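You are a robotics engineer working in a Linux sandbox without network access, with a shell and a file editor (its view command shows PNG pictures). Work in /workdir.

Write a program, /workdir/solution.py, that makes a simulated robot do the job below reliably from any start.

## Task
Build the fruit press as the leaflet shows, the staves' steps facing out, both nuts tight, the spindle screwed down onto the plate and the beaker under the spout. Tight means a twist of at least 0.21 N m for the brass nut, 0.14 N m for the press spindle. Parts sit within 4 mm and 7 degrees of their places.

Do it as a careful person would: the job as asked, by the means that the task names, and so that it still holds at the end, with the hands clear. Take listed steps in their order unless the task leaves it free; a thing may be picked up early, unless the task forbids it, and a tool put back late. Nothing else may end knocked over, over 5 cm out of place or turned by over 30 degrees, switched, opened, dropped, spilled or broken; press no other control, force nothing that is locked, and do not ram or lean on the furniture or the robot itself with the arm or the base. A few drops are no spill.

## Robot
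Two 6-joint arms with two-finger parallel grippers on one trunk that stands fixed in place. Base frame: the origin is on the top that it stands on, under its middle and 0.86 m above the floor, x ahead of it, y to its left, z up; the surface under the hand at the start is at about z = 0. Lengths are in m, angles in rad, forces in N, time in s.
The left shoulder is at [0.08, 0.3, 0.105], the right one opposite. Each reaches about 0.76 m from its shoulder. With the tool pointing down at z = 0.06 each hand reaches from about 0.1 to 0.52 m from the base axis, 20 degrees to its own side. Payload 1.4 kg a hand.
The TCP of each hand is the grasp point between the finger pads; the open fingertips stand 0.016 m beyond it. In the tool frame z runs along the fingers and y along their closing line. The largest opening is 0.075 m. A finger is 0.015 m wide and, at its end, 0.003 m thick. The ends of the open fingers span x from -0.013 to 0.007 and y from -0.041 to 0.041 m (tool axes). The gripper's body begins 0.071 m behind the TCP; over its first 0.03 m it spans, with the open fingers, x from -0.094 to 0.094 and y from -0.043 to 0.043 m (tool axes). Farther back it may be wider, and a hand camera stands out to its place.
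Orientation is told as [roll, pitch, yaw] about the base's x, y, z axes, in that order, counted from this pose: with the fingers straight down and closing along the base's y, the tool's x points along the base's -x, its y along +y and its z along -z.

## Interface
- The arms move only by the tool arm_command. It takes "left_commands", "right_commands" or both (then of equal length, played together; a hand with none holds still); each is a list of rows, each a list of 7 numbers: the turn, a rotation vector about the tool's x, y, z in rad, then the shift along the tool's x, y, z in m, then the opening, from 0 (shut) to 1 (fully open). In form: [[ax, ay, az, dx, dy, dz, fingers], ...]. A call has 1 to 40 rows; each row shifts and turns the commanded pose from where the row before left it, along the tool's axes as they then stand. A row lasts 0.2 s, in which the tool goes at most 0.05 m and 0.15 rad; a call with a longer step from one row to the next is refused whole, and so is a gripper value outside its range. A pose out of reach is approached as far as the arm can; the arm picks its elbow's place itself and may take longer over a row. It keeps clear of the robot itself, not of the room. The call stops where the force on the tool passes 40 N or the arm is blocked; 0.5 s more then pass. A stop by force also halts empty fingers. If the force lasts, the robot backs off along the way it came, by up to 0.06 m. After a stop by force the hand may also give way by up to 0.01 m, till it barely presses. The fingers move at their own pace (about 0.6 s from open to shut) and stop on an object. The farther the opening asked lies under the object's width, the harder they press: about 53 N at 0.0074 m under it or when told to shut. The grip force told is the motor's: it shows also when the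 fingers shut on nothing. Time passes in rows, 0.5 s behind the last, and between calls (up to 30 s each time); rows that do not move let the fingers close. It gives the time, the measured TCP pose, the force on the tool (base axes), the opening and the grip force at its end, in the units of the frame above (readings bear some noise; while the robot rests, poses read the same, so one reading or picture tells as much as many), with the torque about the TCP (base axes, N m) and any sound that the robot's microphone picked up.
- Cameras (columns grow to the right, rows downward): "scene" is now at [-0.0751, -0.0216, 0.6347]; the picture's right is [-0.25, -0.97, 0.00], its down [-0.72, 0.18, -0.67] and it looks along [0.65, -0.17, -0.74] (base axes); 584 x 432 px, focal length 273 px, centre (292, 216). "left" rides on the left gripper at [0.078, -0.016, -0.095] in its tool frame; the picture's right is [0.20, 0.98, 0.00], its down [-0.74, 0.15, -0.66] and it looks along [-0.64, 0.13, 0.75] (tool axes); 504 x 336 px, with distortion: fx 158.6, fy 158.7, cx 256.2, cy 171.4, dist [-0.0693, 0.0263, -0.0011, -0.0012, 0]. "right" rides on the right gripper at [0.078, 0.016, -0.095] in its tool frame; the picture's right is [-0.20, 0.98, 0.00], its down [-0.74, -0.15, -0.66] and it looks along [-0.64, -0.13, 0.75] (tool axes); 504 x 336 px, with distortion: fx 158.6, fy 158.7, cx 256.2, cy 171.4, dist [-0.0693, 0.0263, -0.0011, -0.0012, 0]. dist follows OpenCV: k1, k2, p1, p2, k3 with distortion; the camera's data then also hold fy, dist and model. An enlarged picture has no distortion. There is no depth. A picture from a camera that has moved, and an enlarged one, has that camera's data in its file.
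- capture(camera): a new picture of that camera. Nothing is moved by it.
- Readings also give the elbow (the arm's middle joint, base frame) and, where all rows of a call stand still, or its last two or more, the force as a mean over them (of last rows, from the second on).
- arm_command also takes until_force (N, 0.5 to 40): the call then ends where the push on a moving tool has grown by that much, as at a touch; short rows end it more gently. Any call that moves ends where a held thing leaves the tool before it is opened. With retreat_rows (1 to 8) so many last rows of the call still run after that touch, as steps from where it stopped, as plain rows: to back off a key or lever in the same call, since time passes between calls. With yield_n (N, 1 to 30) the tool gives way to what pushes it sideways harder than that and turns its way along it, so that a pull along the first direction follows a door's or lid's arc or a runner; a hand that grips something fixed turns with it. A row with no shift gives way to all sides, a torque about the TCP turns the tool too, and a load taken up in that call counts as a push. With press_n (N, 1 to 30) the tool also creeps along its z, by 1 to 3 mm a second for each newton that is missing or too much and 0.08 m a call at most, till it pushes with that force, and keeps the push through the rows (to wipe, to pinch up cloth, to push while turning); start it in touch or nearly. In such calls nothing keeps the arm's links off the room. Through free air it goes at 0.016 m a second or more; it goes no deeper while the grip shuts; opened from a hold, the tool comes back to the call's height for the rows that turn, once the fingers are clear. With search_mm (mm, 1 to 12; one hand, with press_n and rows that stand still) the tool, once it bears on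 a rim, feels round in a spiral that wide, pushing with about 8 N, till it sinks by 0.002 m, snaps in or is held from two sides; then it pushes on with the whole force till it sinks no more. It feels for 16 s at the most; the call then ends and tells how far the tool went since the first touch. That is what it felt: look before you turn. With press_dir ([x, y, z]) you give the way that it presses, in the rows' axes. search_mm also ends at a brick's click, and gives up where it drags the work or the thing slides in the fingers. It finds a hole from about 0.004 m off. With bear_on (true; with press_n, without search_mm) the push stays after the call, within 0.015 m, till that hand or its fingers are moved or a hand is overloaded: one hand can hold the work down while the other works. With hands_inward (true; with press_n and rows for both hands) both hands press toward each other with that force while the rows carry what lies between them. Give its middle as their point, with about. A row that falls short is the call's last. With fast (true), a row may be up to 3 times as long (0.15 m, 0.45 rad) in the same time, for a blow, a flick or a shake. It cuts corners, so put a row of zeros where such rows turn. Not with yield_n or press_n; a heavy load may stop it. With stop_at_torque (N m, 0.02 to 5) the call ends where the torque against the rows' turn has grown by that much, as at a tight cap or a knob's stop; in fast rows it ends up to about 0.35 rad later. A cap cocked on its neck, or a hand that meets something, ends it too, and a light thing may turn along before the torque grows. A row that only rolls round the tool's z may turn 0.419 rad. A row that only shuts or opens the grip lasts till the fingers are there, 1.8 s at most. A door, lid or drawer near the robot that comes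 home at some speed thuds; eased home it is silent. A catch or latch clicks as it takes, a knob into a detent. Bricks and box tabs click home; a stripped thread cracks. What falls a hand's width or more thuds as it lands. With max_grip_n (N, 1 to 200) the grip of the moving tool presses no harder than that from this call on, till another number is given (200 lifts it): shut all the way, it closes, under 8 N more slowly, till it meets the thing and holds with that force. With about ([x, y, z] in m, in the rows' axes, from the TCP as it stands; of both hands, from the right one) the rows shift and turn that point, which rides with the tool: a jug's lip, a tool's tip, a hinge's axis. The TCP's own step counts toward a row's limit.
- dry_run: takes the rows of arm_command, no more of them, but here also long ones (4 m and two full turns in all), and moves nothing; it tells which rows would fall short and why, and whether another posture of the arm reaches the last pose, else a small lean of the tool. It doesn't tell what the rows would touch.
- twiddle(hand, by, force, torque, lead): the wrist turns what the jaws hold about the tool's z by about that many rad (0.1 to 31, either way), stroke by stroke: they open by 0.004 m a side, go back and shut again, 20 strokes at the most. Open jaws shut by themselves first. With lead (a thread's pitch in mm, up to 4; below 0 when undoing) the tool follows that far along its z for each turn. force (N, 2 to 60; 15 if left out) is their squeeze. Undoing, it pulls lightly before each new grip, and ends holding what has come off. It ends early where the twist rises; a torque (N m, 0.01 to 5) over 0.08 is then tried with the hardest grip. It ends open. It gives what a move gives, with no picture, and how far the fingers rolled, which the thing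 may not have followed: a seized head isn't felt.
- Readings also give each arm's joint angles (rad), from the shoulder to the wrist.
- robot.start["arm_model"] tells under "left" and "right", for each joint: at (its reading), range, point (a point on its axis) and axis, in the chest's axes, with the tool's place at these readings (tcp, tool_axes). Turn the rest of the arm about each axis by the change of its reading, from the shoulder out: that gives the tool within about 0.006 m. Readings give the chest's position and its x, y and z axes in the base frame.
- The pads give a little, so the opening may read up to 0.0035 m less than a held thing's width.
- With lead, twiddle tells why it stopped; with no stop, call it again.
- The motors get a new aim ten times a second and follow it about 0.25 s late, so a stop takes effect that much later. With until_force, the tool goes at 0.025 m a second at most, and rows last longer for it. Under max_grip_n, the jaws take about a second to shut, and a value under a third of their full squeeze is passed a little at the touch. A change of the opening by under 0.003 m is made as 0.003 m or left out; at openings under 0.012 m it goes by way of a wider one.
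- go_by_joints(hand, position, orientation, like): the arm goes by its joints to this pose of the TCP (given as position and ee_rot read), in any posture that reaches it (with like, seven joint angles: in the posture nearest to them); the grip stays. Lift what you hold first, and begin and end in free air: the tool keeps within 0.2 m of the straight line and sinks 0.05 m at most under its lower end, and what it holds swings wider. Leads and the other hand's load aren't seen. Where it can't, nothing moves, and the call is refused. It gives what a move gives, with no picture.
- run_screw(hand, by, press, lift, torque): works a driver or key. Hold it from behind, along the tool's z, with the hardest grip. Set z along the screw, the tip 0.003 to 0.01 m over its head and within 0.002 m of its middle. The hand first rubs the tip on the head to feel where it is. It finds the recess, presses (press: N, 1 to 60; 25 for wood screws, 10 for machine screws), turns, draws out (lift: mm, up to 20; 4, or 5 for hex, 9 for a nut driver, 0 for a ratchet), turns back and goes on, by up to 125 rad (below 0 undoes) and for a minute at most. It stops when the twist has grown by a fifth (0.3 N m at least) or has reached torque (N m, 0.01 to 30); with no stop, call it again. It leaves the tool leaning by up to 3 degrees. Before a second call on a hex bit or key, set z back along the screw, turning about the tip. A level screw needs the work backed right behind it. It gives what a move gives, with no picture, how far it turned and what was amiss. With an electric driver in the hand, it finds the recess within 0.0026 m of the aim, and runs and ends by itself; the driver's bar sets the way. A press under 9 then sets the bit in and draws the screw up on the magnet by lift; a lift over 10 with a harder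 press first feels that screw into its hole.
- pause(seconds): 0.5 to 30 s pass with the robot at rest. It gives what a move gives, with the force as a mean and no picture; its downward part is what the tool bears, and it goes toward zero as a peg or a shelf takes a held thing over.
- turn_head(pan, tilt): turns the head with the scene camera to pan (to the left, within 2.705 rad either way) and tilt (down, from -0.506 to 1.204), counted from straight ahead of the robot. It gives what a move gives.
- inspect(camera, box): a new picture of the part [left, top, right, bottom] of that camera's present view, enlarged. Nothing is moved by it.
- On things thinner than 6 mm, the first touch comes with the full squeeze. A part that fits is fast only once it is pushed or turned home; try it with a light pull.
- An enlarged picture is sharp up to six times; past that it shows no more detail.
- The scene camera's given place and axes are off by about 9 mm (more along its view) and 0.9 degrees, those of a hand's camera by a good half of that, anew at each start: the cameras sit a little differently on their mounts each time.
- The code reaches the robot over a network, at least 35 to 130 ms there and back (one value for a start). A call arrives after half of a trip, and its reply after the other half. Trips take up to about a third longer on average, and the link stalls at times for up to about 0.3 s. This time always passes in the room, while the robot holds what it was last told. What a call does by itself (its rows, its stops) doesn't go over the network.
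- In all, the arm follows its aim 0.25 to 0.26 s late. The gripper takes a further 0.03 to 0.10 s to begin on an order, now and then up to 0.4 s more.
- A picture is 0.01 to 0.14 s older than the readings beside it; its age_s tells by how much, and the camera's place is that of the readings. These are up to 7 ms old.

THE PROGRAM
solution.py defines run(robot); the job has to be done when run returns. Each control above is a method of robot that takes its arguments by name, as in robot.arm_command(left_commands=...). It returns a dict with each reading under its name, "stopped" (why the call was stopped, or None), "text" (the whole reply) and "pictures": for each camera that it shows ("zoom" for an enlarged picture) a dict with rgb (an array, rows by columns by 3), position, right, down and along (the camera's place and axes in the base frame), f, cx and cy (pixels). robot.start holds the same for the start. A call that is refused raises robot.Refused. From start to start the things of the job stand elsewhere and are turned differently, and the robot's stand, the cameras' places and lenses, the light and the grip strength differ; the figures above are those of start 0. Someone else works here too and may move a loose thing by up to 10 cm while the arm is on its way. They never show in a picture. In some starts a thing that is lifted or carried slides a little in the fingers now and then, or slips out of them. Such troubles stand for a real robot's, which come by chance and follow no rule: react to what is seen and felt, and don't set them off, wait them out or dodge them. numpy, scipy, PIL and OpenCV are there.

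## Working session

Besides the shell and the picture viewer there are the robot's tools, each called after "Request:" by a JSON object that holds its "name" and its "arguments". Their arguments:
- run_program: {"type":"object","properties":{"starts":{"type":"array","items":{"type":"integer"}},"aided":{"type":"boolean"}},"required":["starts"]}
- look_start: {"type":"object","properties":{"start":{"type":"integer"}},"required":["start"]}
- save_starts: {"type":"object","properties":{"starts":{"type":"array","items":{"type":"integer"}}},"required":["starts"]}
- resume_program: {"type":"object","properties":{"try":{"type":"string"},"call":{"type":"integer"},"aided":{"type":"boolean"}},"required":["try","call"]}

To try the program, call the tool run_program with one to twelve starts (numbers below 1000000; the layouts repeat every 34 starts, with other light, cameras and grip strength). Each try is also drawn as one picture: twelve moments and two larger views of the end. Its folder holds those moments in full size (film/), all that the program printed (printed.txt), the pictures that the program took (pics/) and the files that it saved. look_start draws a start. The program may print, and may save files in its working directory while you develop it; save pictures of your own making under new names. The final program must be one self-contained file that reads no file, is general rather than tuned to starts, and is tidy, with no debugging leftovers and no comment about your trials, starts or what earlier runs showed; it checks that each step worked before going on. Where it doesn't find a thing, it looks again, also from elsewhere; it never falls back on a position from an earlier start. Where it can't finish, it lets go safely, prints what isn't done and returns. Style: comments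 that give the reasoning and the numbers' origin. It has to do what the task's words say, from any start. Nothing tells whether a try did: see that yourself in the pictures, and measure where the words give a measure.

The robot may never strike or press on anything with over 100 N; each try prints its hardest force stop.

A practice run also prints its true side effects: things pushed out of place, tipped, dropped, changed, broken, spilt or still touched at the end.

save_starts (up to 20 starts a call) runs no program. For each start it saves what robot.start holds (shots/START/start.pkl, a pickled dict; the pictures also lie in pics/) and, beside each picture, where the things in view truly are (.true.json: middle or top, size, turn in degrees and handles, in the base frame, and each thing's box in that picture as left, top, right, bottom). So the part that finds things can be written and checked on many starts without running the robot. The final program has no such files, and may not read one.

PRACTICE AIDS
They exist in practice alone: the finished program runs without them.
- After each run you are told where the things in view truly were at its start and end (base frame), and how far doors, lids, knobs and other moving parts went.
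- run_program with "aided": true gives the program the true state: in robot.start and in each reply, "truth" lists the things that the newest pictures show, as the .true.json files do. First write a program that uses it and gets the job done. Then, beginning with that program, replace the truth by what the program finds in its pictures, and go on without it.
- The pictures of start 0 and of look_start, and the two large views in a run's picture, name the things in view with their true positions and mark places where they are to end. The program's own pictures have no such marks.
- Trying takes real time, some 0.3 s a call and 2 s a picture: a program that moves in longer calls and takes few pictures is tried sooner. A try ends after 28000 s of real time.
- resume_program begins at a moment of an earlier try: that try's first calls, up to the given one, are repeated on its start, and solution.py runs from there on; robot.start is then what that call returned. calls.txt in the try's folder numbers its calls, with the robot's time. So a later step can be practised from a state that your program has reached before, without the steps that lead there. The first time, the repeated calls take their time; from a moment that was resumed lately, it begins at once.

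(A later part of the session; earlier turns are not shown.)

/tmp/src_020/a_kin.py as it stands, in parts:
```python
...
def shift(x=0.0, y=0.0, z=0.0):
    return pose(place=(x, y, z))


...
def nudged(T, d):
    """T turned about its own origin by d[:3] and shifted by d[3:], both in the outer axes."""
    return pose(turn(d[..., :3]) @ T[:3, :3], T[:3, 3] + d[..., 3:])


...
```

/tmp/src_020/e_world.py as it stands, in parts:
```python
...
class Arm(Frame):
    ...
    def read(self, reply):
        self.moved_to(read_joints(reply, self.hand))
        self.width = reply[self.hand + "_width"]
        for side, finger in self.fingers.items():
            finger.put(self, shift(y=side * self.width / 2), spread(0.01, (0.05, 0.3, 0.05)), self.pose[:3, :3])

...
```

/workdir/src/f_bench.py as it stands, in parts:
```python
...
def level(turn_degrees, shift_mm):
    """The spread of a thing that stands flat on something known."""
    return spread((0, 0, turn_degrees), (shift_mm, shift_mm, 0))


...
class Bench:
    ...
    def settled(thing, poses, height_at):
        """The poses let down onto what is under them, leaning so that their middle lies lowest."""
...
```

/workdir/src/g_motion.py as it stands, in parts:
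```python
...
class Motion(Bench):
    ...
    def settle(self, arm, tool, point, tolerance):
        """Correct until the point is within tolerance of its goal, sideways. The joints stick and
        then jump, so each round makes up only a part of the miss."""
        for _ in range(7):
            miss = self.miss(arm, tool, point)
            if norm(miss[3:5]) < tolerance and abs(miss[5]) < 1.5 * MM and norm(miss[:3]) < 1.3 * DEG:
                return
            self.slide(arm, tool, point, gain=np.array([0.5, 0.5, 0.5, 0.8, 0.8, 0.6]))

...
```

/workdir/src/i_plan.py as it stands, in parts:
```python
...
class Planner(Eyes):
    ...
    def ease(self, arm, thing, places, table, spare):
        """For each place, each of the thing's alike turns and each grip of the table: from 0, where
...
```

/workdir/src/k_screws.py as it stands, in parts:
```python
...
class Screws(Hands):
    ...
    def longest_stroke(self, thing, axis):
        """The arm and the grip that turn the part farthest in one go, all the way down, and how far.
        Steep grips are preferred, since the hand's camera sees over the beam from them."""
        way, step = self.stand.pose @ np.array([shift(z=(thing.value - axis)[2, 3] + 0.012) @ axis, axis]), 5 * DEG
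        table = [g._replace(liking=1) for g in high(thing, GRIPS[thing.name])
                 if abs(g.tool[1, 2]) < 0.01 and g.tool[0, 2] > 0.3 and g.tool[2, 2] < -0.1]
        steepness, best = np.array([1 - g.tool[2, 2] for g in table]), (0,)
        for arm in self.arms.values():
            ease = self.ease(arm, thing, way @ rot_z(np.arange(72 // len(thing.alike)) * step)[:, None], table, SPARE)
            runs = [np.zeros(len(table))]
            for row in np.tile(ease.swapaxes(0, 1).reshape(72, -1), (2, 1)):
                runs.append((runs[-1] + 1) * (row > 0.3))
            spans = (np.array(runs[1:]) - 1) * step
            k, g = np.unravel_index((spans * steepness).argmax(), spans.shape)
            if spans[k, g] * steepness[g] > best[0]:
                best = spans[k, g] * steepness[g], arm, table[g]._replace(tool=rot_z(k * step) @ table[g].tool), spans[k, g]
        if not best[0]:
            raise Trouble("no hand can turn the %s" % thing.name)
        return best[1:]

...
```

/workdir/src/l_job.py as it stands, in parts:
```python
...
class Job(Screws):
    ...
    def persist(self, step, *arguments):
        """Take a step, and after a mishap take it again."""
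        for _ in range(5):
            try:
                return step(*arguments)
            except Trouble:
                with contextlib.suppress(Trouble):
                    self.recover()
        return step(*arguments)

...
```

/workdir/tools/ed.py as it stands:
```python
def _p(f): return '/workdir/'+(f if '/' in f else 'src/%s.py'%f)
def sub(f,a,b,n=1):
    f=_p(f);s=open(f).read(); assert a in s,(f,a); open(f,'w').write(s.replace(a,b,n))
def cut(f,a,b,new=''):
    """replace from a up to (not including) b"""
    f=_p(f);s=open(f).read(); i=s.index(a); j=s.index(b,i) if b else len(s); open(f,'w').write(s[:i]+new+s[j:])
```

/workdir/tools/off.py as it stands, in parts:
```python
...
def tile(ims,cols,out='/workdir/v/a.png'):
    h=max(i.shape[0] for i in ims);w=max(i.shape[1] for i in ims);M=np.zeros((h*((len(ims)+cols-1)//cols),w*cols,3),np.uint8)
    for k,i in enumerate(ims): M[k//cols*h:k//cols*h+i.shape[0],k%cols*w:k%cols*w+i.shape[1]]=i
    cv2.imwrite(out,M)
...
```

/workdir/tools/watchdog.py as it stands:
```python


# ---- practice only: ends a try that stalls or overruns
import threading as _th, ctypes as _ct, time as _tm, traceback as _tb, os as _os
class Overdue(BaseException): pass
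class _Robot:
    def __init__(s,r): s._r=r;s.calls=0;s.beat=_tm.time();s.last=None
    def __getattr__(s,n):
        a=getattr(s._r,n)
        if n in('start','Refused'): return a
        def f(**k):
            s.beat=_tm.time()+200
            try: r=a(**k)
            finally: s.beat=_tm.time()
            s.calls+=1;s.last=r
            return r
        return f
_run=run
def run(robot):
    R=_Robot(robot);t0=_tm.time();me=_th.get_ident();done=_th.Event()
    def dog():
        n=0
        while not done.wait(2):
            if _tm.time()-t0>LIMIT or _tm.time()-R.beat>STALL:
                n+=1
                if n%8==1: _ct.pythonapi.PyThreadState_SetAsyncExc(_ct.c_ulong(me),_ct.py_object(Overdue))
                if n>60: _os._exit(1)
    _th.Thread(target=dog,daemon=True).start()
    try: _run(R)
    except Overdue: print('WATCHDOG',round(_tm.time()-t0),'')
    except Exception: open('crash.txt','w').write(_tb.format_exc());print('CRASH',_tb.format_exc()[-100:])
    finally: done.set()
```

```bash
cd /workdir && cat src/e_world.py
```

```text
# ---------------------------------------------------------------- what is known, and how surely

ROUND = 24  # a round thing is planned for in steps of 15 degrees


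def spread(turn_degrees, shift_mm):
    """Standard deviations of a nudge; each of the two is one number or three."""
    return np.r_[np.broadcast_to(turn_degrees, 3) * DEG, np.broadcast_to(shift_mm, 3) * MM]


def carried(J, lever):
    """The Jacobian of a nudge, moved to a point that rides along at that lever."""
    return np.r_[J[:3], J[3:] + np.cross(J[:3].T, lever).T]


def both(R):
    return np.kron(np.eye(2), R)


class Belief:
    """A Kalman filter over the errors of the arms and cameras and over the poses of the things."""

    def __init__(self):
        self.frames = []
        self.P = np.zeros((0, 0))
        self.rng = np.random.default_rng(0)

    def add(self, frame, sigma):
        frame.where = slice(len(self.P), len(self.P) + len(sigma))
        self.frames.append(frame)
        self.P = np.pad(self.P, (0, len(sigma)))
        self.P[frame.where, frame.where] = np.diag(np.square(sigma))

    def move(self, step):
        for frame in self.frames:
            frame.move(step[frame.where])

    def saved(self):
        return self.P.copy(), [(frame.value, frame.parent) for frame in self.frames]

    def restore(self, saved):
        self.P = saved[0].copy()
        for frame, state in zip(self.frames, saved[1]):
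            frame.value, frame.parent = state

    def tell(self, A, miss, sigma):
        """Take in that A times the state is off by miss, give or take sigma."""
        gain = self.P @ A.T @ inv(A @ self.P @ A.T + np.diag(np.square(sigma)))
        self.move(gain @ miss)
        self.P -= gain @ A @ self.P

    def sights(self, views, things, apart=2.2):
        """Outline, Jacobian and thing for each thing that a view shows enough of."""
        solids = [solid for frame in self.frames for solid in frame.solids()]
        middles = np.array([apply(T, shape.middle()) for shape, T in solids])
        radii = np.array([shape.radius() for shape, _ in solids])
        sights = []
        for view in views:
            back = inv(view.camera.pose)
            for thing in things:
                middle, radius = apply(back @ thing.pose, thing.shape.middle()), thing.shape.radius()
                if middle[2] > 2 * radius and not view.holds(middle, -2 * radius * view.f / middle[2]):
                    continue
                between = Balls(np.c_[apply(back, middles), radii + radius]).crossed(middle[None], np.zeros(3))[0]
                blockers = [(solids[i][0], back @ solids[i][1]) for i in np.flatnonzero(between)]
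                outline = Outline(view, thing.shape, back @ thing.pose, blockers, apart)
                if outline.weight.sum() > 3:
                    sights.append((outline, thing.jacobian_from(view.camera), thing))
        return sights

    def doubt(self, outline, A):
        """How far, in m, the outline may be off across its edges."""
        J = outline.jacobian(outline.pose)
        return np.sqrt(((J @ (A @ self.P @ A.T)) * J).sum(1).mean()) / outline.zoom

    def hunt(self, sights):
        """Try thousands of likely states, ever closer round the best; gives the step to that one."""
        A = max(sights, key=lambda s: s[0].weight.sum() * self.doubt(s[0], s[1]))[1]
        root = np.linalg.cholesky(A @ self.P @ A.T + 1e-14 * np.eye(6))
        steps = self.P @ A.T @ inv(root).T
        weights = np.sqrt([outline.weight.sum() for outline, _, _ in sights])
        weights /= weights.sum()
        slack = 0.8 * weights @ [self.doubt(outline, A) for outline, A, _ in sights]
        tries = self.rng.normal(size=(1500, 6)) * self.rng.uniform(0.3, 1.6, (1500, 1))
        for width in (0.4, 0.28, 0.18, 0.1, 0.06, 0.0):
            score = -0.003 * (tries ** 2).sum(1)
            for (outline, A, _), weight in zip(sights, weights):
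                poses = nudged(outline.pose, tries @ (A @ steps).T)
                score += weight * outline.scores(poses, max(slack, 0.5 * MM), int(160 * weight) + 5)
            best = tries[np.argsort(-score)[:30]]
            tries = np.r_[best, np.repeat(best, 20, 0) + width * self.rng.normal(size=(600, 6))]
            slack *= 0.62
        return steps @ best[:5].mean(0) if best[:5].std(0).max() < 0.5 else steps @ best[0]

    def fit(self, views, things, faith=1.0):
        """Lay the things' outlines onto the views' edges. Gives, for each thing that shows, the
        share of its outline that has an edge under it and the length of that outline.
        With a faith under 1 the result is only a first guess, and most of the doubt stays."""
        sights = self.sights(views, things)
        if not sights:
            return {}
        doubt = np.average([self.doubt(o, A) for o, A, _ in sights], weights=[o.weight.sum() for o, _, _ in sights])
        total = np.zeros(len(self.P))
        if doubt > 0.8 * MM:
            total = self.hunt(self.sights(views, things, 0))
            self.move(total)
        for _ in range(4):
            sights = self.sights(views, things) if total.any() else sights
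            step, after, support = self.refine(sights, total, faith)
            self.move(step)
            total += step
            if all(abs(o.jacobian(o.pose) @ (A @ step)).mean() < o.blur() for o, A, _ in sights):
                break
        self.P = (after + after.T) / 2
        return {thing: (found / length, length) for thing, (found, length) in support.items()}

    def weakest(self, views, thing):
        """The least of the supports by which the edges fix the thing along its three axes. A long part
        fits any pair of parallel lines, but only where it truly lies do its ends have edges too."""
        found, length = np.full(3, 0.5), np.ones(3)
        for outline, _, _ in self.sights(views, [thing]):
            outline.measure(int(8 * outline.blur() + 1))
            shares = outline.weight[:, None] * (unit(outline.jacobian(outline.pose)[:, 3:]) @ outline.pose[:3, :3]) ** 2
            found += outline.misses(outline.pose, outline.blur())[1] @ shares
            length += shares.sum(0)
        return (found / length).min()

    def refine(self, sights, so_far, faith):
        """Robust least squares, ever stricter about which edges count."""
        used = np.flatnonzero(sum(abs(A).sum(0) for _, A, _ in sights))
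        cross, step = self.P[:, used], np.zeros(len(self.P))
        for outline, _, _ in sights:
            outline.measure(int(8 * outline.blur() + 1))
        for scale in (3.5, 3.0, 2.4, 1.8, 1.4, 1.1, 1.0):
            H, pull, support = np.zeros((len(used),) * 2), np.zeros(len(used)), {}
            for outline, A, thing in sights:
                T = nudged(outline.pose, A @ step)
                miss, trust = outline.misses(T, scale * outline.blur())
                w = trust * outline.weight
                support[thing] = support.get(thing, 0) + np.array([w.sum(), outline.weight.sum()])
                # Neighbouring points share their errors, so a whole outline counts as a few dozen.
                w = w / (1 + w.sum() / 30) / (0.5 * scale * outline.blur() * thing.roughness) ** 2
                J = outline.jacobian(T)
                H += A[:, used].T @ (J.T @ (J * w[:, None])) @ A[:, used]
                pull += A[:, used].T @ (J.T @ (w * miss))
            pull += H @ (so_far + step)[used]
            step = cross @ np.linalg.solve(np.eye(len(H)) + H @ cross[used], pull) - so_far
        return step, self.P - cross @ np.linalg.solve(np.eye(len(H)) / faith + H @ cross[used], H @ cross.T), support


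class Frame:
    """An uncertain pose in the axes of a parent, which is another frame or, if None, the base."""

    def __init__(self, belief, parent, local, sigma):
        self.belief, self.parent, self.value = belief, parent, local
        belief.add(self, sigma)

    @property
    def pose(self):
        return self.parent.pose @ self.value if self.parent else self.value

    def move(self, step):
        self.value = nudged(self.value, step)

    def solids(self):
        return []

    def jacobian(self):
        if not self.parent:
            J, axes = np.zeros((6, len(self.belief.P))), np.eye(3)
        else:
            axes = self.parent.pose[:3, :3]
            J = carried(self.parent.jacobian(), axes @ self.value[:3, 3])
        J[:, self.where] = both(axes)
        return J

    def jacobian_from(self, other):
        """How this frame is nudged, as seen from the other, when the state changes."""
        if not other:
            return self.jacobian()
        T = other.pose
        return both(T[:3, :3].T) @ (self.jacobian() - carried(other.jacobian(), self.pose[:3, 3] - T[:3, 3]))

    def loosen(self, sigma, axes=np.eye(3), pivot=None):
        """It may have moved by so much about and along axes through a pivot, all in the base frame."""
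        R = both(axes) if pivot is None else carried(both(axes), self.pose[:3, 3] - pivot)
        R = both(self.parent.pose[:3, :3].T) @ R if self.parent else R
        self.belief.P[self.where, self.where] += R @ np.diag(np.square(sigma)) @ R.T

    def put(self, parent, local, sigma, axes=np.eye(3)):
        self.parent, self.value = parent, local
        self.belief.P[self.where] = self.belief.P[:, self.where] = 0
        self.loosen(sigma, axes)

    def hand_to(self, parent):
        """From now on it rides with that parent."""
        F = np.eye(len(self.belief.P))
        F[self.where] = self.jacobian_from(parent)
        self.belief.P = F @ self.belief.P @ F.T
        self.parent, self.value = parent, inv(parent.pose) @ self.pose if parent else self.pose


class Thing(Frame):
    """A thing that looks the same in so many turns about its upright; roughness is that of its model."""

    def __init__(self, belief, name, shape, turns=1, roughness=1.0):
        super().__init__(belief, None, np.eye(4), np.zeros(6))
        self.name, self.shape, self.roughness = name, shape, roughness
        self.round, self.alike = turns == ROUND, rot_z(np.arange(turns) * 2 * np.pi / turns)
        self.found = self.fell = False
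        self.down = -UP

    def move(self, step):
        spin = self.value[:3, 2] * (self.value[:3, 2] @ step[:3]) * self.round
        super().move(step - np.r_[spin, 0, 0, 0])

    def put(self, parent, local, sigma, axes=np.eye(3)):
        super().put(parent, local, sigma, axes)
        self.found = True

    def solids(self):
        return [(self.shape, self.pose)] if self.found else []

    def corners(self):
        return apply(self.pose, self.shape.corners())


# A joint truly stands at its reading plus an offset, a sag for each N m of weight on it, its
# backlash (taken up by the weight, or else by the last move) and some play that changes as it moves.
# The arm's foot may be tilted. The sizes come from fitting this model to pictures of the stand.
OFFSET = np.array([1.2, 1.0, 1.4, 1.8, 1.8, 1.8]) * DEG
SAG, SAG_SPREAD = np.array([0, 0.04, 0.03, 0.33, 0.65, 0]) * DEG, np.array([0, 0.02, 0.03, 0.12, 0.25, 0]) * DEG
LOADED_SLACK, TRAILING_SLACK = np.array([[0, 0.15, 0.15, 0.15, 0.07, 0], [0.15, 0.02, 0.02, 0.02, 0.04, 0.04]]) * DEG
PLAY = np.array([0.08, 0.06, 0.06, 0.09, 0.12, 0.15]) * DEG
FOOT, FOOT_SPREAD = spread((0, -1, 0), 0), spread((0.4, 0.6, 0), 3)
# The parts' masses in kg and the motors' stiffness in N m a rad, both from how far a laden arm droops.
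MASSES = {"sieve": 0.28, "beam": 0.38, "hoop": 0.15, "spindle": 0.1}
STIFFNESS = np.array([160.0, 160.0, 160.0, 10.0, 10.0, 10.0])
# A moving joint trails its command by about so many rad.
FRICTION = np.array([0.005, 0.007, 0.009, 0.007, 0.008, 0.007])


class Arm(Frame):
    """The frame of a tool as it truly lies. Postures are true joint angles unless called readings."""

    def __init__(self, belief, hand, start):
        self.foot = Frame(belief, None, nudged(shift(*shoulder(hand)), FOOT), FOOT_SPREAD)
        super().__init__(belief, None, np.r_[np.zeros(6), SAG, np.zeros(6)], np.r_[OFFSET, SAG_SPREAD, PLAY])
        self.hand, self.readings, self.slack = hand, read_joints(start, hand), np.zeros(6)
        self.mount = inv(forward(hand, self.readings)) @ camera_pose(start["pictures"][hand])
        self.camera = Frame(belief, self, self.mount, spread(0.6, 4.5))
        self.fingers = {side: Thing(belief, "finger", finger_shape(side)) for side in (1, -1)}
        self.palm, self.held = palm_shape(self.mount), None
        self.read(start)
        self.aim, self.opening = read_pose(start, hand), self.width
        self.barred = np.full((1, 6), 9.0)

    def read(self, reply):
        self.moved_to(read_joints(reply, self.hand))
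        self.width = reply[self.hand + "_width"]
        for side, finger in self.fingers.items():
            finger.put(self, shift(y=side * self.width / 2), spread(0.01, (0.05, 0.3, 0.05)), self.pose[:3, :3])

    def moved_to(self, readings):
        kept = np.exp(-norm(readings - self.readings) / 0.25)
        play, P = slice(self.where.stop - 6, self.where.stop), self.belief.P
        P[play] *= kept
        P[:, play] *= kept
        P[play, play] += np.diag(PLAY ** 2) * (1 - kept ** 2)
        self.value = np.r_[self.value[:12], self.value[12:] * kept]
        self.slack = self.slack_after(readings - self.readings)
        self.readings, self.torques = readings, self.weight_on_joints(readings)

    def slack_after(self, turns):
        return np.clip(self.slack - turns, -TRAILING_SLACK, TRAILING_SLACK)

    def load(self):
        return MASSES.get(self.held.name, 0) if self.held else 0

    def weight_on_joints(self, readings):
        return gravity_torques(self.hand, readings, self.load())

    def strain(self, times):
        """A touch or a load bends the joints unseen, by so many times their play."""
        play = slice(self.where.stop - 6, self.where.stop)
        self.belief.P[play, play] += np.diag((times * PLAY) ** 2)

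    def error(self, torques):
        return (self.value[:6] + self.value[6:12] * torques + self.value[12:]
                + self.slack + LOADED_SLACK * np.tanh(torques / 0.03))

    def readings_at(self, postures):
        return postures - self.error(self.weight_on_joints(postures - self.error(self.torques)))

    def aims_along(self, postures):
        """The commands under which the arm passes these postures, for all its friction and its load."""
        leads = [np.zeros(6)]
        for step in np.diff(postures, axis=0, prepend=[self.posture]):
            leads.append(np.clip(leads[-1] + step, -FRICTION, FRICTION))
        droop = (self.weight_on_joints(postures) - gravity_torques(self.hand, postures)) / STIFFNESS
        return list(forward(self.hand, self.readings_at(postures) - droop + leads[1:]))

    def lead(self):
        """The nudge by which the command is ahead of the tool's reading."""
        return gap(forward(self.hand, self.readings), self.aim)

    def eased(self, limit):
        """The command with its lead cut to this length, and 6 cm more for each kg that it has to bear.
        A turn counts by the 0.2 m from wrist to tool."""
        lead, limit = self.lead(), limit + 0.06 * self.load()
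        return nudged(forward(self.hand, self.readings), lead * limit / max(limit, norm(lead[3:]), 0.2 * norm(lead[:3])))

    def posture_for(self, tools):
        return inverse(self.hand, shift(*shoulder(self.hand)) @ inv(self.foot.pose) @ tools)

    def frames_at(self, postures):
        return links(self.hand, postures, self.foot.pose)

    @property
    def posture(self):
        return self.readings + self.error(self.torques)

    @property
    def frames(self):
        return remembered_links(self.hand, tuple(self.posture), tuple(self.foot.pose.flat))

    @property
    def pose(self):
        return self.frames[6]

    def move(self, step):
        self.value = self.value + step

    def jacobian(self):
        J = carried(self.foot.jacobian(), (self.pose - self.foot.pose)[:3, 3])
        by_joint = arm_jacobian(self.hand, self.frames)
        J[:, self.where] = np.c_[by_joint, by_joint * self.torques, by_joint]
        return J

    def solids(self):
        motor = moved_balls(self.pose, BODY_BALLS[BODY_BALLS[:, 3] > 0.03])
        return [(self.palm, self.pose), (ball_shape(np.r_[arm_balls(self.frames), motor]), np.eye(4))]


@functools.lru_cache(16)
def remembered_links(hand, q, foot):
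    return links(hand, q, np.reshape(foot, (4, 4)))


def ball_shape(balls):
    shape = Shape()
    shape.solids.append(Balls(balls))
    return shape
```

```bash
cd /workdir && cat src/f_bench.py
```

```text
# ---------------------------------------------------------------- finding the things

# The ways in which a part can rest: which of its directions points down, and after how many
# degrees about the upright it looks the same again (0: always). The spindle leans on knob and tip.
UPRIGHT = (0, 0, -1)
RESTS = {"stave": [(UPRIGHT, 360), ((1, 0, 0), 360), ((-1, 0, 0), 360), ((0, 1, 0), 360), ((0, -1, 0), 360)],
         "hoop": [(UPRIGHT, 180)],
         "sieve": [(UPRIGHT, 0), ((1, 0, 0), 360)],
         "plate": [(UPRIGHT, 0), ((0.67, 0, 0.74), 360)],
         "beam": [(UPRIGHT, 180), ((1, 0, 0), 360)],
         "nut": [(UPRIGHT, 0), ((1, 0, 0), 360), ((0, 0, 1), 0)],
         "spindle": [((*polar(0.968, roll), -0.25), 360) for roll in (0, 30)] + [((0, 0, 1), 60)],
         "beaker": [(UPRIGHT, 0), ((1, 0, 0), 360)]}
# A nut may also stand propped against a mat's edge.
USUAL_RESTS = {"nut": [*RESTS["nut"][:2], ((1, 0, -0.9), 360)], "spindle": RESTS["spindle"]}
# An outline that lies on its thing has an edge under 0.5 to 0.9 of its length, a misplaced one under 0.3.
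SEEN, WELL_SEEN = 0.35, 0.58
# Clutter is easily taken for the outlines of these, so they have to show a further sign.
SIGNS = {"nut": View.brass, "spindle": View.thread, "stave": View.wood, "beam": View.paint}
LEANS = np.array([(0, 0)] + [polar(np.tan(a * DEG), d) for a in (4, 8, 12, 16, 21, 27) for d in range(0, 360, 20)])


def level(turn_degrees, shift_mm):
    """The spread of a thing that stands flat on something known."""
    return spread((0, 0, turn_degrees), (shift_mm, shift_mm, 0))


def resting(down):
    """The turn that makes this direction of a part point down."""
    down = unit(np.array(down, float))
    return pose(turn(unit(np.cross(down, -UP) + [1e-9, 0, 0]) * np.arccos(-down[2])))


def sign(thing, view, poses):
    return SIGNS[thing.name](view, poses) if thing.name in SIGNS else np.ones(len(poses))


def likeness(thing, views):
    """1 where any of the views shows the thing's sign at least half clearly, down to 0 where none does."""
    return min(2 * max(sign(thing, view, (inv(view.camera.pose) @ thing.pose)[None])[0] for view in views), 1)


class Bench:
    """The things on the bench and the cameras that see them."""

    def __init__(self, robot):
        self.robot, self.belief = robot, Belief()
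        belief = self.belief
        self.arms = {hand: Arm(belief, hand, robot.start) for hand in SIDE}
        self.head = Frame(belief, None, camera_pose(robot.start["pictures"]["scene"]), np.zeros(6))
        self.cameras = {"scene": self.head, **{hand: arm.camera for hand, arm in self.arms.items()}}
        self.stand = Thing(belief, "stand", stand_shape())
        self.mats = [Thing(belief, "mat", mat_shape(side), 1, 2.5) for side in SIDE]
        stave, nut = stave_shape(), nut_shape()
        self.staves = [Thing(belief, "stave", stave) for _ in range(10)]
        self.hoop = Thing(belief, "hoop", hoop_shape(), 2)
        self.sieve = Thing(belief, "sieve", sieve_shape(), ROUND)
        self.plate = Thing(belief, "plate", plate_shape(), ROUND)
        self.beam = Thing(belief, "beam", beam_shape(), 2)
        self.nuts = [Thing(belief, "nut", nut, ROUND, 1.3) for _ in range(2)]
        self.spindle = Thing(belief, "spindle", spindle_shape(), 6, 1.5)
        self.beaker = Thing(belief, "beaker", beaker_shape(), ROUND)
        self.parts = [*self.staves, self.hoop, self.sieve, self.plate, self.beam, self.beaker, self.spindle, *self.nuts]
        self.fixed = [self.stand, *self.mats]
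        self.surroundings = surroundings_shape()

    def scenery(self, berth=0):
        return [(self.surroundings, self.mats[0].pose)] * self.mats[0].found + [(trunk_shape(berth), np.eye(4))]

    def heights(self):
        """A map of what things can rest on, in squares of 2 mm from x = 0 and y = -0.8 m on."""
        top = np.zeros((800, 400), np.float32)
        layers = [(apply(thing.pose, solid.corners), solid) for thing in self.fixed + self.parts
                  if thing.found and (thing in self.fixed or thing.parent in self.fixed) for solid in thing.shape.solids]
        for corners, solid in sorted(layers, key=lambda layer: layer[0][:, 2].max()):
            outline = cv2.convexHull(np.rint((corners[:, :2] + [0, 0.8]) / (2 * MM)).astype(np.int32))
            cv2.drawContours(top, [outline], 0, float(corners[:, 2].max()), 2 if solid.bore > 0.02 else -1)
        return lambda p: top[np.rint(p[..., 1] / (2 * MM) + 400).astype(int).clip(0, 799),
                             np.rint(p[..., 0] / (2 * MM)).astype(int).clip(0, 399)]

    @staticmethod
    def settled(thing, poses, height_at):
        """The poses let down onto what is under them, leaning so that their middle lies lowest."""
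        middle, edges = thing.shape.middle(), thing.shape.edges
        low = np.r_[edges[edges[:, 6] == 0, :3], thing.shape.solids[0].corners] - middle
        heights = low @ poses[0, 2, :3]
        low = low[heights < heights.min() + min(0.3 * np.ptp(heights), 6 * MM)]
        low = low[::1 + len(low) // 40] @ np.swapaxes(poses[:, :3, :3], 1, 2)
        centres = poses[:, :3, :] @ np.r_[middle, 1]
        ground = height_at(low + centres[:, None])
        needed = ((ground - low[..., 2])[..., None] - low[..., :2] @ LEANS.T).max(1)
        lean = LEANS[(needed + 0.002 * norm(LEANS, axis=1)).argmin(1)] * (np.ptp(ground, axis=1) > MM)[:, None]
        centres[:, 2] = needed.min(1)
        return pose(turn(np.c_[lean[:, 1], -lean[:, 0], 0 * lean[:, 0]]) @ poses[:, :3, :3], centres) @ shift(*-middle)

    def in_sight(self, points, eyes, ignored):
        """For each eye, which of the points no solid hides."""
        seen = np.ones((len(eyes), len(points)), bool)
        for shape, T in [solid for frame in self.belief.frames if frame not in ignored for solid in frame.solids()]:
            local = apply(inv(T), points)
            seen &= [~shape.hides(local, eye) for eye in apply(inv(T), eyes)]
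        return seen

    def open_to(self, view, thing, places):
        """The places that nothing hides. Where other brass or the mash shows, a nut could not be told."""
        eye = view.camera.pose[:3, 3]
        for part, height, radius in [(self.beam, BUSH_HEIGHT, 22), (self.sieve, MASH_HEIGHT, 48),
                                     *((nut, 8, 16) for nut in self.nuts)]:
            if thing in self.nuts and part.found:
                decoy = Balls(np.r_[apply(part.pose, UP * height * MM), radius * MM][None])
                places = places[~decoy.hides(2 * places - eye, eye)]
        return places[self.in_sight(places, [eye], [part for part in self.parts if part.parent is thing])[0]]

    def candidates(self, thing, views, rests, area, step, height_at, yaws=None):
        """The poses in the area at which the views show most of the thing's outline."""
        middle, radius, low, high = thing.shape.middle(), thing.shape.radius(), area.min(0), area.max(0)
        grid = np.mgrid[low[0]:high[0]:step, low[1]:high[1]:step, 0:1].reshape(3, -1).T
        grid[:, 2] = height_at(grid)
        grid = grid[clearance(np.c_[grid + 0.02 * UP, 0 * grid[:, 0]][:, None], self.scenery(), MM) > -0.03]
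        scored = []
        for down, period in rests:
            lying = resting(down) @ shift(*-middle)
            places = grid - UP * min(apply(lying, solid.corners)[:, 2].min() for solid in thing.shape.solids)
            count = int(period * DEG * radius / (1.5 * step)) + 1
            for view in views:
                back = inv(view.camera.pose)
                here = self.open_to(view, thing, places[view.holds(apply(back, places))])
                for yaw in (np.arange(count) * period * DEG / count if yaws is None else yaws) if len(here) else ():
                    turned = rot_z(yaw) @ lying
                    poses = pose(back[:3, :3] @ turned[:3, :3], apply(back, here + turned[:3, 3]))
                    poses = poses[sign(thing, view, poses) > 0.35]
                    if len(poses):
                        central = pose(poses[0, :3, :3], poses[:, :3, 3].mean(0))
                        outline = Outline(view, thing.shape, central, [(thing.shape, central)], 0, whole=True)
                        poses = poses[np.argsort(-outline.scores(poses, 0.7 * step, 17))[:len(poses) // 12 + 20]]
                        score = outline.scores(poses, 0.7 * step) * sign(thing, view, poses)
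                        scored += [(score[i], view.camera.pose @ poses[i]) for i in np.argsort(-score)[:40]]
        best = []
        for _, T in sorted(scored, key=lambda pair: -pair[0])[:600]:
            if len(best) < 8 and all(abs(apply(T, thing.shape.corners()) - apply(B, thing.shape.corners())).max()
                                     > 0.6 * radius for B in best):
                best.append(T)
        return best

    def best_fit(self, thing, views, guesses, faith=1.0):
        """Keep the guess, a pose with its spread, that fits best; gives how well."""
        before, best = self.belief.saved(), (0.0, self.belief.saved())
        for T, sigma in guesses:
            thing.put(None, T, np.zeros(6))
            thing.loosen(sigma, pivot=apply(T, thing.shape.middle()))
            support, length = self.belief.fit(views, [thing], faith).get(thing, (0, 0))
            if thing in self.staves:
                support = min(support, 1.2 * self.belief.weakest(views, thing))
            score = support * length / (length + 5) * likeness(thing, views)
            if score > best[0] and self.has_room(thing):
                best = score, self.belief.saved()
            self.belief.restore(before)
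        thing.found = best[0] > SEEN
        self.belief.restore(best[1] if thing.found else before)
        return best[0]

    def has_room(self, thing):
        """False where it would lie inside another thing, or is that thing itself."""
        points = apply(thing.pose, thing.shape.edges[:, :3] * 0.9 + 0.1 * thing.shape.middle())
        others = [(other.shape, other.pose) for other in self.fixed + self.parts if other.found and other is not thing]
        gaps = clearance(np.c_[points, 0 * points[:, 0]][:, None], others + self.scenery(), MM)
        stand = apply(inv(thing.pose) @ self.stand.pose, self.stand.shape.edges[:, :3])
        around_post = thing in self.staves and np.sum(thing.shape.distance(stand, 0 * stand[:, 0], MM) < -4 * MM) > 3
        if np.mean(gaps < -0.4 * MM) > 0.4 or np.mean(gaps < -2.5 * MM) > 0.1 or around_post:
            return False
        return not any(
            other.found and other is not thing and norm(other.corners().mean(0) - points.mean(0)) < 0.013
            for other in self.parts if other.name == thing.name)

    def guesses(self, thing, views, rests, area):
        """The best candidates, each let down onto what is under it, with its spread."""
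        height_at, rng = self.heights(), self.belief.rng
        step, middle = np.clip(thing.shape.radius() / 10, 3 * MM, 5 * MM), thing.shape.middle()
        guesses = []
        for T in self.candidates(thing, views, rests, area, step, height_at)[:8 if thing.name in SIGNS else 4]:
            T = T @ shift(*middle)
            view = max(views, key=lambda v: -norm(v.pixels((inv(v.camera.pose) @ T)[:3, 3]) - v.size / 2))
            back = inv(view.camera.pose)
            for sigma, slack in ((spread((0, 0, 6), 5), 2 * MM), (spread((0, 0, 2), 1.5), MM)):
                level = nudged(T, rng.normal(size=(250, 6)) * sigma)
                poses = back @ self.settled(thing, level @ shift(*-middle), height_at)
                outline = Outline(view, thing.shape, poses[0], [(thing.shape, poses[0])], 0, whole=True)
                score = outline.scores(poses, slack) * (0.3 + sign(thing, view, poses)).clip(0, 1)
                T = level[score.argmax()]
            rest = view.camera.pose @ poses[score.argmax()]
            if abs(rest[2, :3]).max() > 0.9999:
                guesses.append((rest, spread((2, 2, 4), (3, 3, 1))))
            elif thing not in self.nuts or np.ptp(height_at(cloud(T[:3, 3], 0.012))) > MM:
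                guesses.append((rest, spread(8, (5, 5, 3))))
        return guesses

    def search(self, thing, views, area, hints=()):
        """Find a part that rests anywhere among the points of the area, or sticks near one of the hinted poses.
        The odd ways of lying are easily mistaken, so they are only thought of after a fall."""
        before, rests = self.belief.saved(), RESTS[thing.name]
        guesses = [(T, spread((3, 3, 8), (2, 2, 5))) for T in hints]
        for some in (USUAL_RESTS.get(thing.name, rests[:1]), rests):
            self.belief.restore(before)
            thing.found = False
            guesses += self.guesses(thing, views, some, area)
            score = self.best_fit(thing, views, guesses)
            if not thing.fell and (score > WELL_SEEN or thing not in self.staves):
                break
        return score

    def find_stand(self, view):
        self.stand.found = False
        guesses = self.candidates(self.stand, [view], [(UPRIGHT, 0)], np.array([(0.2, -0.35), (0.6, 0.35)]), 7 * MM,
                                  lambda p: 0, np.arange(-40, 41, 5) * DEG)
        return self.best_fit(self.stand, [view], [(T, level(4, 30)) for T in guesses[:3]], 0.005) > SEEN

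    def find_mat(self, views, mat, side, racked):
        """Try a mat, with the parts racked on it, at several places on that side of the stand."""
        before, tries = self.belief.saved(), []
        for ahead in (0.04, 0.015, 0.065, -0.01, 0.09):
            mat.put(self.stand, shift(ahead, side * 0.272), spread((0, 0, 1.5), (10, 6, 0)), self.stand.pose[:3, :3])
            mat.hand_to(None)
            for part, place in racked.items():
                part.put(mat, place, level(0.7, 0.7))
            fits = [self.belief.fit(views, [mat, *racked], faith) for faith in (0.001, 0.02)][-1]
            supports, lengths = np.reshape(list(fits.values()), (-1, 2)).T
            tries.append((supports @ lengths / (lengths.sum() + 20), self.belief.saved()))
            self.belief.restore(before)
        self.belief.restore(max(tries, key=lambda pair: pair[0])[1])

    def find_mats(self, views):
        """The stand lies between two mats. The staves stand between rails; hoop and beam lie on ledges."""
        left, right = self.mats
        self.belief.fit(views, [self.stand], 0.02)
        self.find_mat(views, left, 1, {stave: shift((i // 5 - 0.5) * 0.067, (2 - i % 5) * 0.052, MAT_TOP * MM)
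                                       for i, stave in enumerate(self.staves)})
        self.find_mat(views, right, -1, {self.beam: shift(0.0335, 0, 0.022)})
        self.hoop.put(left, shift(-0.1465, 0.04, 0.02), level(2, 1.5))
        self.belief.fit(views, [self.hoop], 0.02)
        return self.belief.fit(views, [thing for thing in self.fixed + self.parts if thing.found])
```

```bash
cd /workdir && cat src/h_eyes.py
```

```text
# ---------------------------------------------------------------- looking

# A hand this high clears any part that lies about unseen.
OVER_ALL = 0.13


def cloud(centre, radius):
    """Points spread through a cube."""
    return centre + radius * np.array(list(itertools.product((-1, 0, 1), repeat=3)))


class Eyes(Motion):
    def __init__(self, robot):
        super().__init__(robot)
        self.lost, self.seats = [], {}

    def picture(self, name, box):
        picture = self.ask("inspect", camera=name, box=[int(v) for v in box])["pictures"]["zoom"]
        if name in self.arms:
            arm = self.arms[name]
            arm.moved_to(inverse(name, camera_pose(picture) @ inv(arm.mount)))
        return View(picture, self.cameras[name])

    def box_around(self, name, points, things, framed=True):
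        """The part of a camera's picture that holds the points; None where it sees few of them."""
        lens, camera = self.robot.start["pictures"][name], self.cameras[name].pose
        size = np.array(lens["rgb"].shape[1::-1])
        points = np.r_[points, (points + points.mean(0)) / 2]
        local = apply(inv(camera), points)
        flat = local[:, :2] / np.maximum(local[:, 2:], 0.001)
        k1, k2 = lens.get("dist", (0, 0))[:2]
        r2 = (flat ** 2).sum(1, keepdims=True)
        uv = flat * (1 + k1 * r2 + k2 * r2 ** 2) * lens["f"] + [lens["cx"], lens["cy"]]
        seen = (r2[:, 0] < 3.5) & ((uv > 0) & (uv < size)).all(1) & self.in_sight(points, [camera[:3, 3]], things)[0]
        if seen.mean() < 0.2:
            return None
        low, high = uv[r2[:, 0] < 5].min(0).clip(0, size), uv[r2[:, 0] < 5].max(0).clip(0, size)
        half = size / 2 * np.clip(((high - low + 6) / size).max(), 1 / 6, 1)
        middle = np.clip((low + high) / 2, half, size - half)
        return np.rint(np.r_[middle - half, middle + half] if framed else np.r_[low, high])

    def views_of(self, points, things, names=None):
        boxes = {name: self.box_around(name, points, things) for name in names or self.cameras}
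        return [self.picture(name, box) for name, box in boxes.items() if box is not None]

    def unsettle(self, thing, times):
        """Allow for a thing's having been pushed or rolled a little, or having slid between the fingers."""
        if isinstance(thing.parent, Arm):
            pinch = thing.parent.pose @ PINCH
            thing.loosen(times * spread((0.6, 2.5, 0.6), (1.5, 0.3, 1.5)), pinch[:3, :3], pinch[:3, 3])
        elif thing in self.nuts and thing in self.seats:
            thing.loosen(times * spread(0.2, (0.15, 0.15, 1)))
        else:
            thing.loosen(times * (level(1, 3) if thing in self.fixed else spread((1, 1, 2), (2.5, 2.5, 1))))
        if thing is self.spindle and not thing.parent:
            thing.loosen(times * spread((0, 0, 6), 0), thing.pose[:3, :3])

    def shows(self, thing, views, fits, trust=0.5):
        """How well it fits; the less of it is in view, the more that is taken on trust.
        A loose nut's outline is so vague that it would fit the grain of the bench, too."""
        support, length = fits.get(thing, (0, 0))
        if length and thing in self.nuts and not thing.parent:
            support *= likeness(thing, views)
        return (support * length + trust * 20) / (length + 20)

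    def trace(self, views, thing):
        """Lay a thing's outline roughly onto the views, farther afield if need be; gives how well it fits."""
        before, best = self.belief.saved(), (-1.0, None)
        for times in (0, 1, 3):
            self.unsettle(thing, times)
            for arm in self.arms.values():
                arm.strain(min(3 * times, 4))
            support = self.shows(thing, views, self.belief.fit(views, [thing], 0.05), 0.5 - times / 6) - 0.035 * np.sqrt(times)
            if support > best[0] and (times < 3 or self.has_room(thing)):
                best = support, self.belief.saved()
            self.belief.restore(before)
            if best[0] > WELL_SEEN:
                break
        self.belief.restore(best[1])
        return best[0]

    def confirm(self, views, wanted, others=()):
        """Fit the things to the views. Gives those of the wanted that are not where they should be;
        if there are any, nothing is learnt."""
        before = self.belief.saved()
        missing = [thing for thing in wanted if self.trace(views, thing) < SEEN]
        if missing:
            self.belief.restore(before)
        else:
            self.belief.fit(views, [*wanted, *others])
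        return missing

    def watch(self, wanted, points, names=None):
        """Look closely at the points, to place the wanted things and their neighbours exactly."""
        middle = points.mean(0)
        others = [thing for thing in self.belief.frames if isinstance(thing, Thing) and thing.found
                  and thing not in wanted and thing.roughness < 2
                  and norm(thing.corners().mean(0) - middle) < thing.shape.radius() + 0.05]
        missing = self.confirm(self.views_of(points, wanted, names), wanted, others)
        if missing:
            wider = np.concatenate([points] + [thing.corners() for thing in missing])
            missing = self.confirm(self.views_of(middle + 1.3 * (wider - middle), wanted), wanted, others)
        if missing:
            self.lost += missing
            raise Trouble("the %s is not where it should be" % missing[0].name)

    def lookouts(self, arm, point, near, far, margin, slant=1.0):
        """Clear postures in which the hand's camera sees the point beyond its fingertips or, as it
        must close to the arm's own foot, to one side of them."""
        rng = self.belief.rng
        for aside, count in ((0, 2500), (0.6, 10000)):
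            heading, roll = rng.uniform(-np.pi, np.pi, (2, count))
            eyes = (shift(*point) @ rot_z(heading) @ rot_y(rng.uniform(0.1, slant, count)) @ FINGERS_DOWN @ rot_z(roll)
                    @ pose(place=-UP * rng.uniform(near, far, (count, 1)))
                    @ rot_x(rng.uniform(-aside, aside, count)) @ rot_y(rng.uniform(0.2, 0.35, count)))
            tools = eyes @ shift(*-arm.mount[:3, 3])
            q = arm.posture_for(tools[tools[:, 2, 3] > OVER_ALL])
            q = q[(freedom(q) > 0.12) & (q[:, 1] > PARK[1]) & (abs(q[:, 0]) < 1.4)][:80]
            if len(q):
                q = q[self.room(arm, q, arm.width, self.obstacles(arm), margin, True) >= margin]
            if len(q) > 2:
                break
        return q

    def attend(self, arm, point, near=0.15, slant=1.45, other=None):
        """Bring an idle hand's camera to where it sees the point from another side than the other
        camera does, which is the head's unless given. False where there is no room for that."""
        postures = self.lookouts(arm, point, near, near + 0.12, 0.04, slant)
        if len(postures):
            eyes = (arm.frames_at(postures)[6] @ arm.mount)[:, :3, 3]
            around = [thing for thing in self.parts if norm(thing.corners().mean(0) - point) < 0.01]
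            seen = self.in_sight(cloud(point, 0.015), eyes, [arm, *arm.fingers.values(), *around]).mean(1)
            across = norm(np.cross(unit(eyes - point), unit((other or self.head).pose[:3, 3] - point)), axis=1)
            effort = norm(eyes - point, axis=1) * (3 + norm(postures - arm.posture, axis=1))
            self.travel(arm, postures[(seen ** 2 * (across + 0.1) / np.sqrt(effort)).argmax()], 0.03)
        return len(postures) > 0

    def survey(self):
        """Raise both arms out of the head's view and find the stand, the mats and the larger parts."""
        for arm in self.arms.values():
            raised = np.array([arm.posture[0], -0.2, 1.7, 1.2, np.pi / 2, 0])
            self.send(arm, self.paced(arm, [arm.posture, raised, PARK]))
        for pan, tilt in ((0.0, 0.95), (0.15, 0.85), (-0.15, 1.05)):
            self.take_in(self.ask("turn_head", pan=pan, tilt=tilt))
            picture = self.ask("capture", camera="scene")["pictures"]["scene"]
            told = camera_pose(picture)
            self.head.put(None, told, spread(1.2, (8, 8, 14)), told[:3, :3])
            if self.find_stand(View(picture, self.head)):
                break
        else:
            raise Trouble("the stand is not to be seen")
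        views = self.sweep("scene", self.work_area())
        self.find_mats(views)
        for part in (self.sieve, self.plate, self.beaker):
            self.search(part, views, self.work_area())

    def work_area(self):
        return apply(self.stand.pose, cloud((-0.1, 0, 0.04), np.array([0.27, 0.47, 0.04])))

    def sweep(self, name, points):
        """Enlarged pictures that cover the points, overlapping by about the size of a part."""
        box = self.box_around(name, points, self.belief.frames, False)
        if box is None:
            return []
        size = np.array(self.robot.start["pictures"][name]["rgb"].shape[1::-1])
        tile, overlap = (size // 4, 34) if name == "scene" else (size // 3, 45)
        counts = np.ceil((box[2:] - box[:2] - tile).clip(0) / (tile - overlap)).astype(int) + 1
        places = [(np.arange(n) - (n - 1) / 2) for n in counts]
        corners = (box[:2] + box[2:] - tile) / 2 + np.array(list(itertools.product(*places))) * (tile - overlap)
        return [self.picture(name, np.r_[corner, corner + tile]) for corner in corners.clip(0, size - tile)]

    def calibrate(self, arm):
        """Learn the errors of the arm and its camera by looking at the stand from unlike postures."""
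        ring = apply(self.stand.pose, cloud((0, 0, RING_TOP * MM), np.array([0.08, 0.08, 0.03])))
        nearby = [part for part in self.parts if part.found and part.roughness == 1
                  and (inv(self.stand.pose) @ part.pose)[1, 3] * SIDE[arm.hand] > 0]
        visited, good = [PARK], 0
        self.park(self.other(arm))
        for _ in range(12):
            margin = 0.035 if good > 1 else 0.07
            postures = self.lookouts(arm, ring.mean(0), 0.2, 0.36, margin)
            if not len(postures):
                continue
            novelty = cdist(postures * [2, 2, 2, 1.5, 1.5, 0.8], np.array(visited) * [2, 2, 2, 1.5, 1.5, 0.8])
            visited.append(postures[(novelty.min(1) - 0.35 * novelty[:, -1]).argmax()])
            arm.opening = (0.02, 0.05)[good % 2]
            self.travel(arm, visited[-1], margin)
            if not self.confirm(self.views_of(cloud(ring.mean(0), 0.09) if good < 2 else ring, self.belief.frames,
                                              [arm.hand]), [self.stand]):
                good += 1
                if good < 6:
                    things, points = nearby, np.concatenate([part.corners() for part in nearby])
                else:
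                    things, points = list(arm.fingers.values()), cloud(arm.pose[:3, 3], 0.03)
                self.confirm(self.views_of(points, things, [arm.hand]), [], things)
                if good == 7:
                    return
        raise Trouble("the %s hand's camera does not make out the stand" % arm.hand)

    def review(self, wanted, hints=()):
        """See that what is loose still lies where it did, and find again what does not."""
        known = [thing for thing in [self.stand, *self.parts]
                 if thing.found and thing not in self.seats and not isinstance(thing.parent, Arm)]
        views = self.views_of(np.concatenate([thing.corners() for thing in known]), self.belief.frames, ["scene"])
        before = self.belief.saved()
        fits = self.belief.fit(views, known)
        self.belief.restore(before)
        missing = self.lost + wanted[:not any(thing.found for thing in wanted)]
        for thing in known:
            if thing not in missing and self.shows(thing, views, fits) < SEEN:
                closer = self.views_of(cloud(thing.corners().mean(0), thing.shape.radius()), [thing], ["scene"])
                missing += self.confirm(closer, [thing])
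        if missing:
            self.find(list(dict.fromkeys(missing)), hints)
        self.lost = []
        if not any(thing.found for thing in wanted):
            wanted[0].fell = True
            raise Trouble("the %s is nowhere to be seen" % wanted[0].name)

    def nearest_arm(self, point):
        return min((arm for arm in self.arms.values() if not arm.held), key=lambda arm: norm(shoulder(arm.hand) - point))

    def find(self, things, hints=(), looks=25):
        """Look for the things where they last were, then with the head's camera and then, place by
        place, with the hands' cameras. What is part of the press moves with the stand."""
        for arm in self.arms.values():
            self.park(arm)
        if self.stand in things and self.confirm(self.views_of(self.stand.corners(), self.belief.frames), [self.stand]):
            if not self.find_stand(View(self.ask("capture", camera="scene")["pictures"]["scene"], self.head)):
                raise Trouble("the stand is not to be seen")
            self.watch([self.stand], self.stand.corners())
        last = {thing: (thing if thing.pose[:3, 3].any() else self.mats[thing is not self.beaker]).corners().mean(0)
                for thing in things if thing in self.parts and thing not in self.seats}
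        for thing in last:
            thing.found = thing.found and self.examine(thing, [thing.pose])
        holder = [self.mats[1].pose @ shift(HOLDER[0] * MM, HOLDER[1] * MM, MAT_TOP * MM) @ rot_z(a * DEG)
                  for a in (0, 20, 40)]
        hints = {thing: [*hints, *holder * (thing is self.spindle)] for thing in last}
        stops = list(apply(self.mats[0].pose, np.mgrid[-0.21:0.04:3j, -0.72:0.18:8j, 0.02:1].reshape(3, -1).T))
        area, name = self.work_area(), "scene"
        for _ in range(looks):
            views = self.sweep(name, area) if not all(thing.found for thing in last) else []
            for thing in [t for t in last if not t.found and views and self.search(t, views, area, hints[t]) > SEEN]:
                thing.found = self.examine(thing, hints[thing])
            missing = [place for thing, place in last.items() if not thing.found]
            if not missing or not stops:
                return
            stop = stops.pop(cdist(stops, missing).min(1).argmin())
            arm = self.nearest_arm(stop)
            self.park(self.other(arm))
            self.attend(arm, stop, 0.22, 0.7)
            area, name = cloud(stop, np.array([0.09, 0.09, 0.01])), arm.hand

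    def examine(self, thing, hints):
        """Make sure of a find, and of the way it lies, by looking at it closely from two sides."""
        point, radius = thing.corners().mean(0), thing.shape.radius()
        arm = self.nearest_arm(point)
        self.park(self.other(arm))
        self.attend(arm, point, 0.2, 0.7)
        views = self.views_of(cloud(point, radius), [thing], ["scene", arm.hand])
        # The small parts often lie where a shoulder half hides them from the head.
        least, choices = (SEEN, (views, views[1:])) if thing.roughness > 1 else (0.45, (views,))
        if not any(some and self.search(thing, some, cloud(point, 0.025), hints) > least for some in choices):
            return False
        self.attend(arm, point, 0.2, 1.0, arm.camera)
        return not self.confirm(self.views_of(thing.corners(), [thing], [arm.hand]), [thing])
```

```bash
cd /workdir && cat > /tmp/e.py <<'EOF'
exec(open('tools/ed.py').read())
sub('f_bench','''                level = nudged(T, rng.normal(size=(250, 6)) * sigma)
                poses = back @ self.settled(thing, level @ shift(*-middle), height_at)''','''                tries = nudged(T, rng.normal(size=(250, 6)) * sigma)
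                poses = back @ self.settled(thing, tries @ shift(*-middle), height_at)''')
sub('f_bench','T = level[score.argmax()]','T = tries[score.argmax()]')
sub('k_screws','''            for row in np.tile(ease.swapaxes(0, 1).reshape(72, -1), (2, 1)):
                runs.append((runs[-1] + 1) * (row > 0.3))''','''            for easy in np.tile(ease.swapaxes(0, 1).reshape(72, -1), (2, 1)) > 0.3:
                runs.append((runs[-1] + 1) * easy)''')
sub('l_job','''        for _ in range(5):
            try:
                return step''','''        for _ in range(7):
            try:
                return step''')
EOF
python /tmp/e.py; cat tools/build.py; cat exp/full.py; python tools/build.py exp/full.py 5600; (time OMP_NUM_THREADS=1 timeout 570 python tools/mock.py 1) 2>&1 | tail -8
```

```text
"""build.py main.py [LIMIT] [resume state file]: dev build with logging + watchdog; 'final' as main gives the clean file."""
import sys,glob
src=''.join(open(f).read() for f in sorted(glob.glob('/workdir/src/[a-z]_*.py')))
if sys.argv[1]=='final': out=src.rstrip()+'\n'
else:
    head="import os\nfor _k in ('OMP_NUM_THREADS','OPENBLAS_NUM_THREADS'): os.environ[_k]='1'\n"
    conf="\nLIMIT,STALL,RESUME,OVERLAYS,KEEP_LOOKS=%s,600,%r,True,True\n"%(sys.argv[2],sys.argv[3] if sys.argv[3:] else None)
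    out=head+src+conf+open('/workdir/tools/dev.py').read()+open(sys.argv[1]).read()+open('/workdir/tools/watchdog.py').read()
compile(out,'s','exec');open('/workdir/solution.py','w').write(out)

for _n in 'fit_staves fit_hoop fit_nuts fit_spindle'.split():
    @wrap(Job, _n)
    def _(old, self):
        try: old(self)
        except Trouble as e: print('FAIL', e); self.withdraw()
_full = run
def run(robot):
    _full(robot); mark('end')
1 mat 0.69 0.78 0.74 0.78 0.80 0.73 0.74 0.72 0.70 hoop 0.78 stand 0.84 mat 0.68 0.78 0.67 beam 0.72 [ 0.5  0.  -0.1  0.3 -0.3 -0.7] t 0.4 5.5
   
D3 D3 D3 3 3 3 3 D3 D3 D3 ho3 si3 pl3 be5 nu!26 T6.9:-0.01 nu!26 T6.9:0.03 sp!26 T6.9:0.03 be2 The press is built.
134.1262605190277

real	2m20.718s
user	2m19.704s
sys	0m0.433s
```

Request:
{"name": "save_starts", "arguments": {"starts": [43]}}

```text
shots/43: start.pkl, pics/000_scene.true.json, pics/000_right.true.json, pics/000_left.true.json
```

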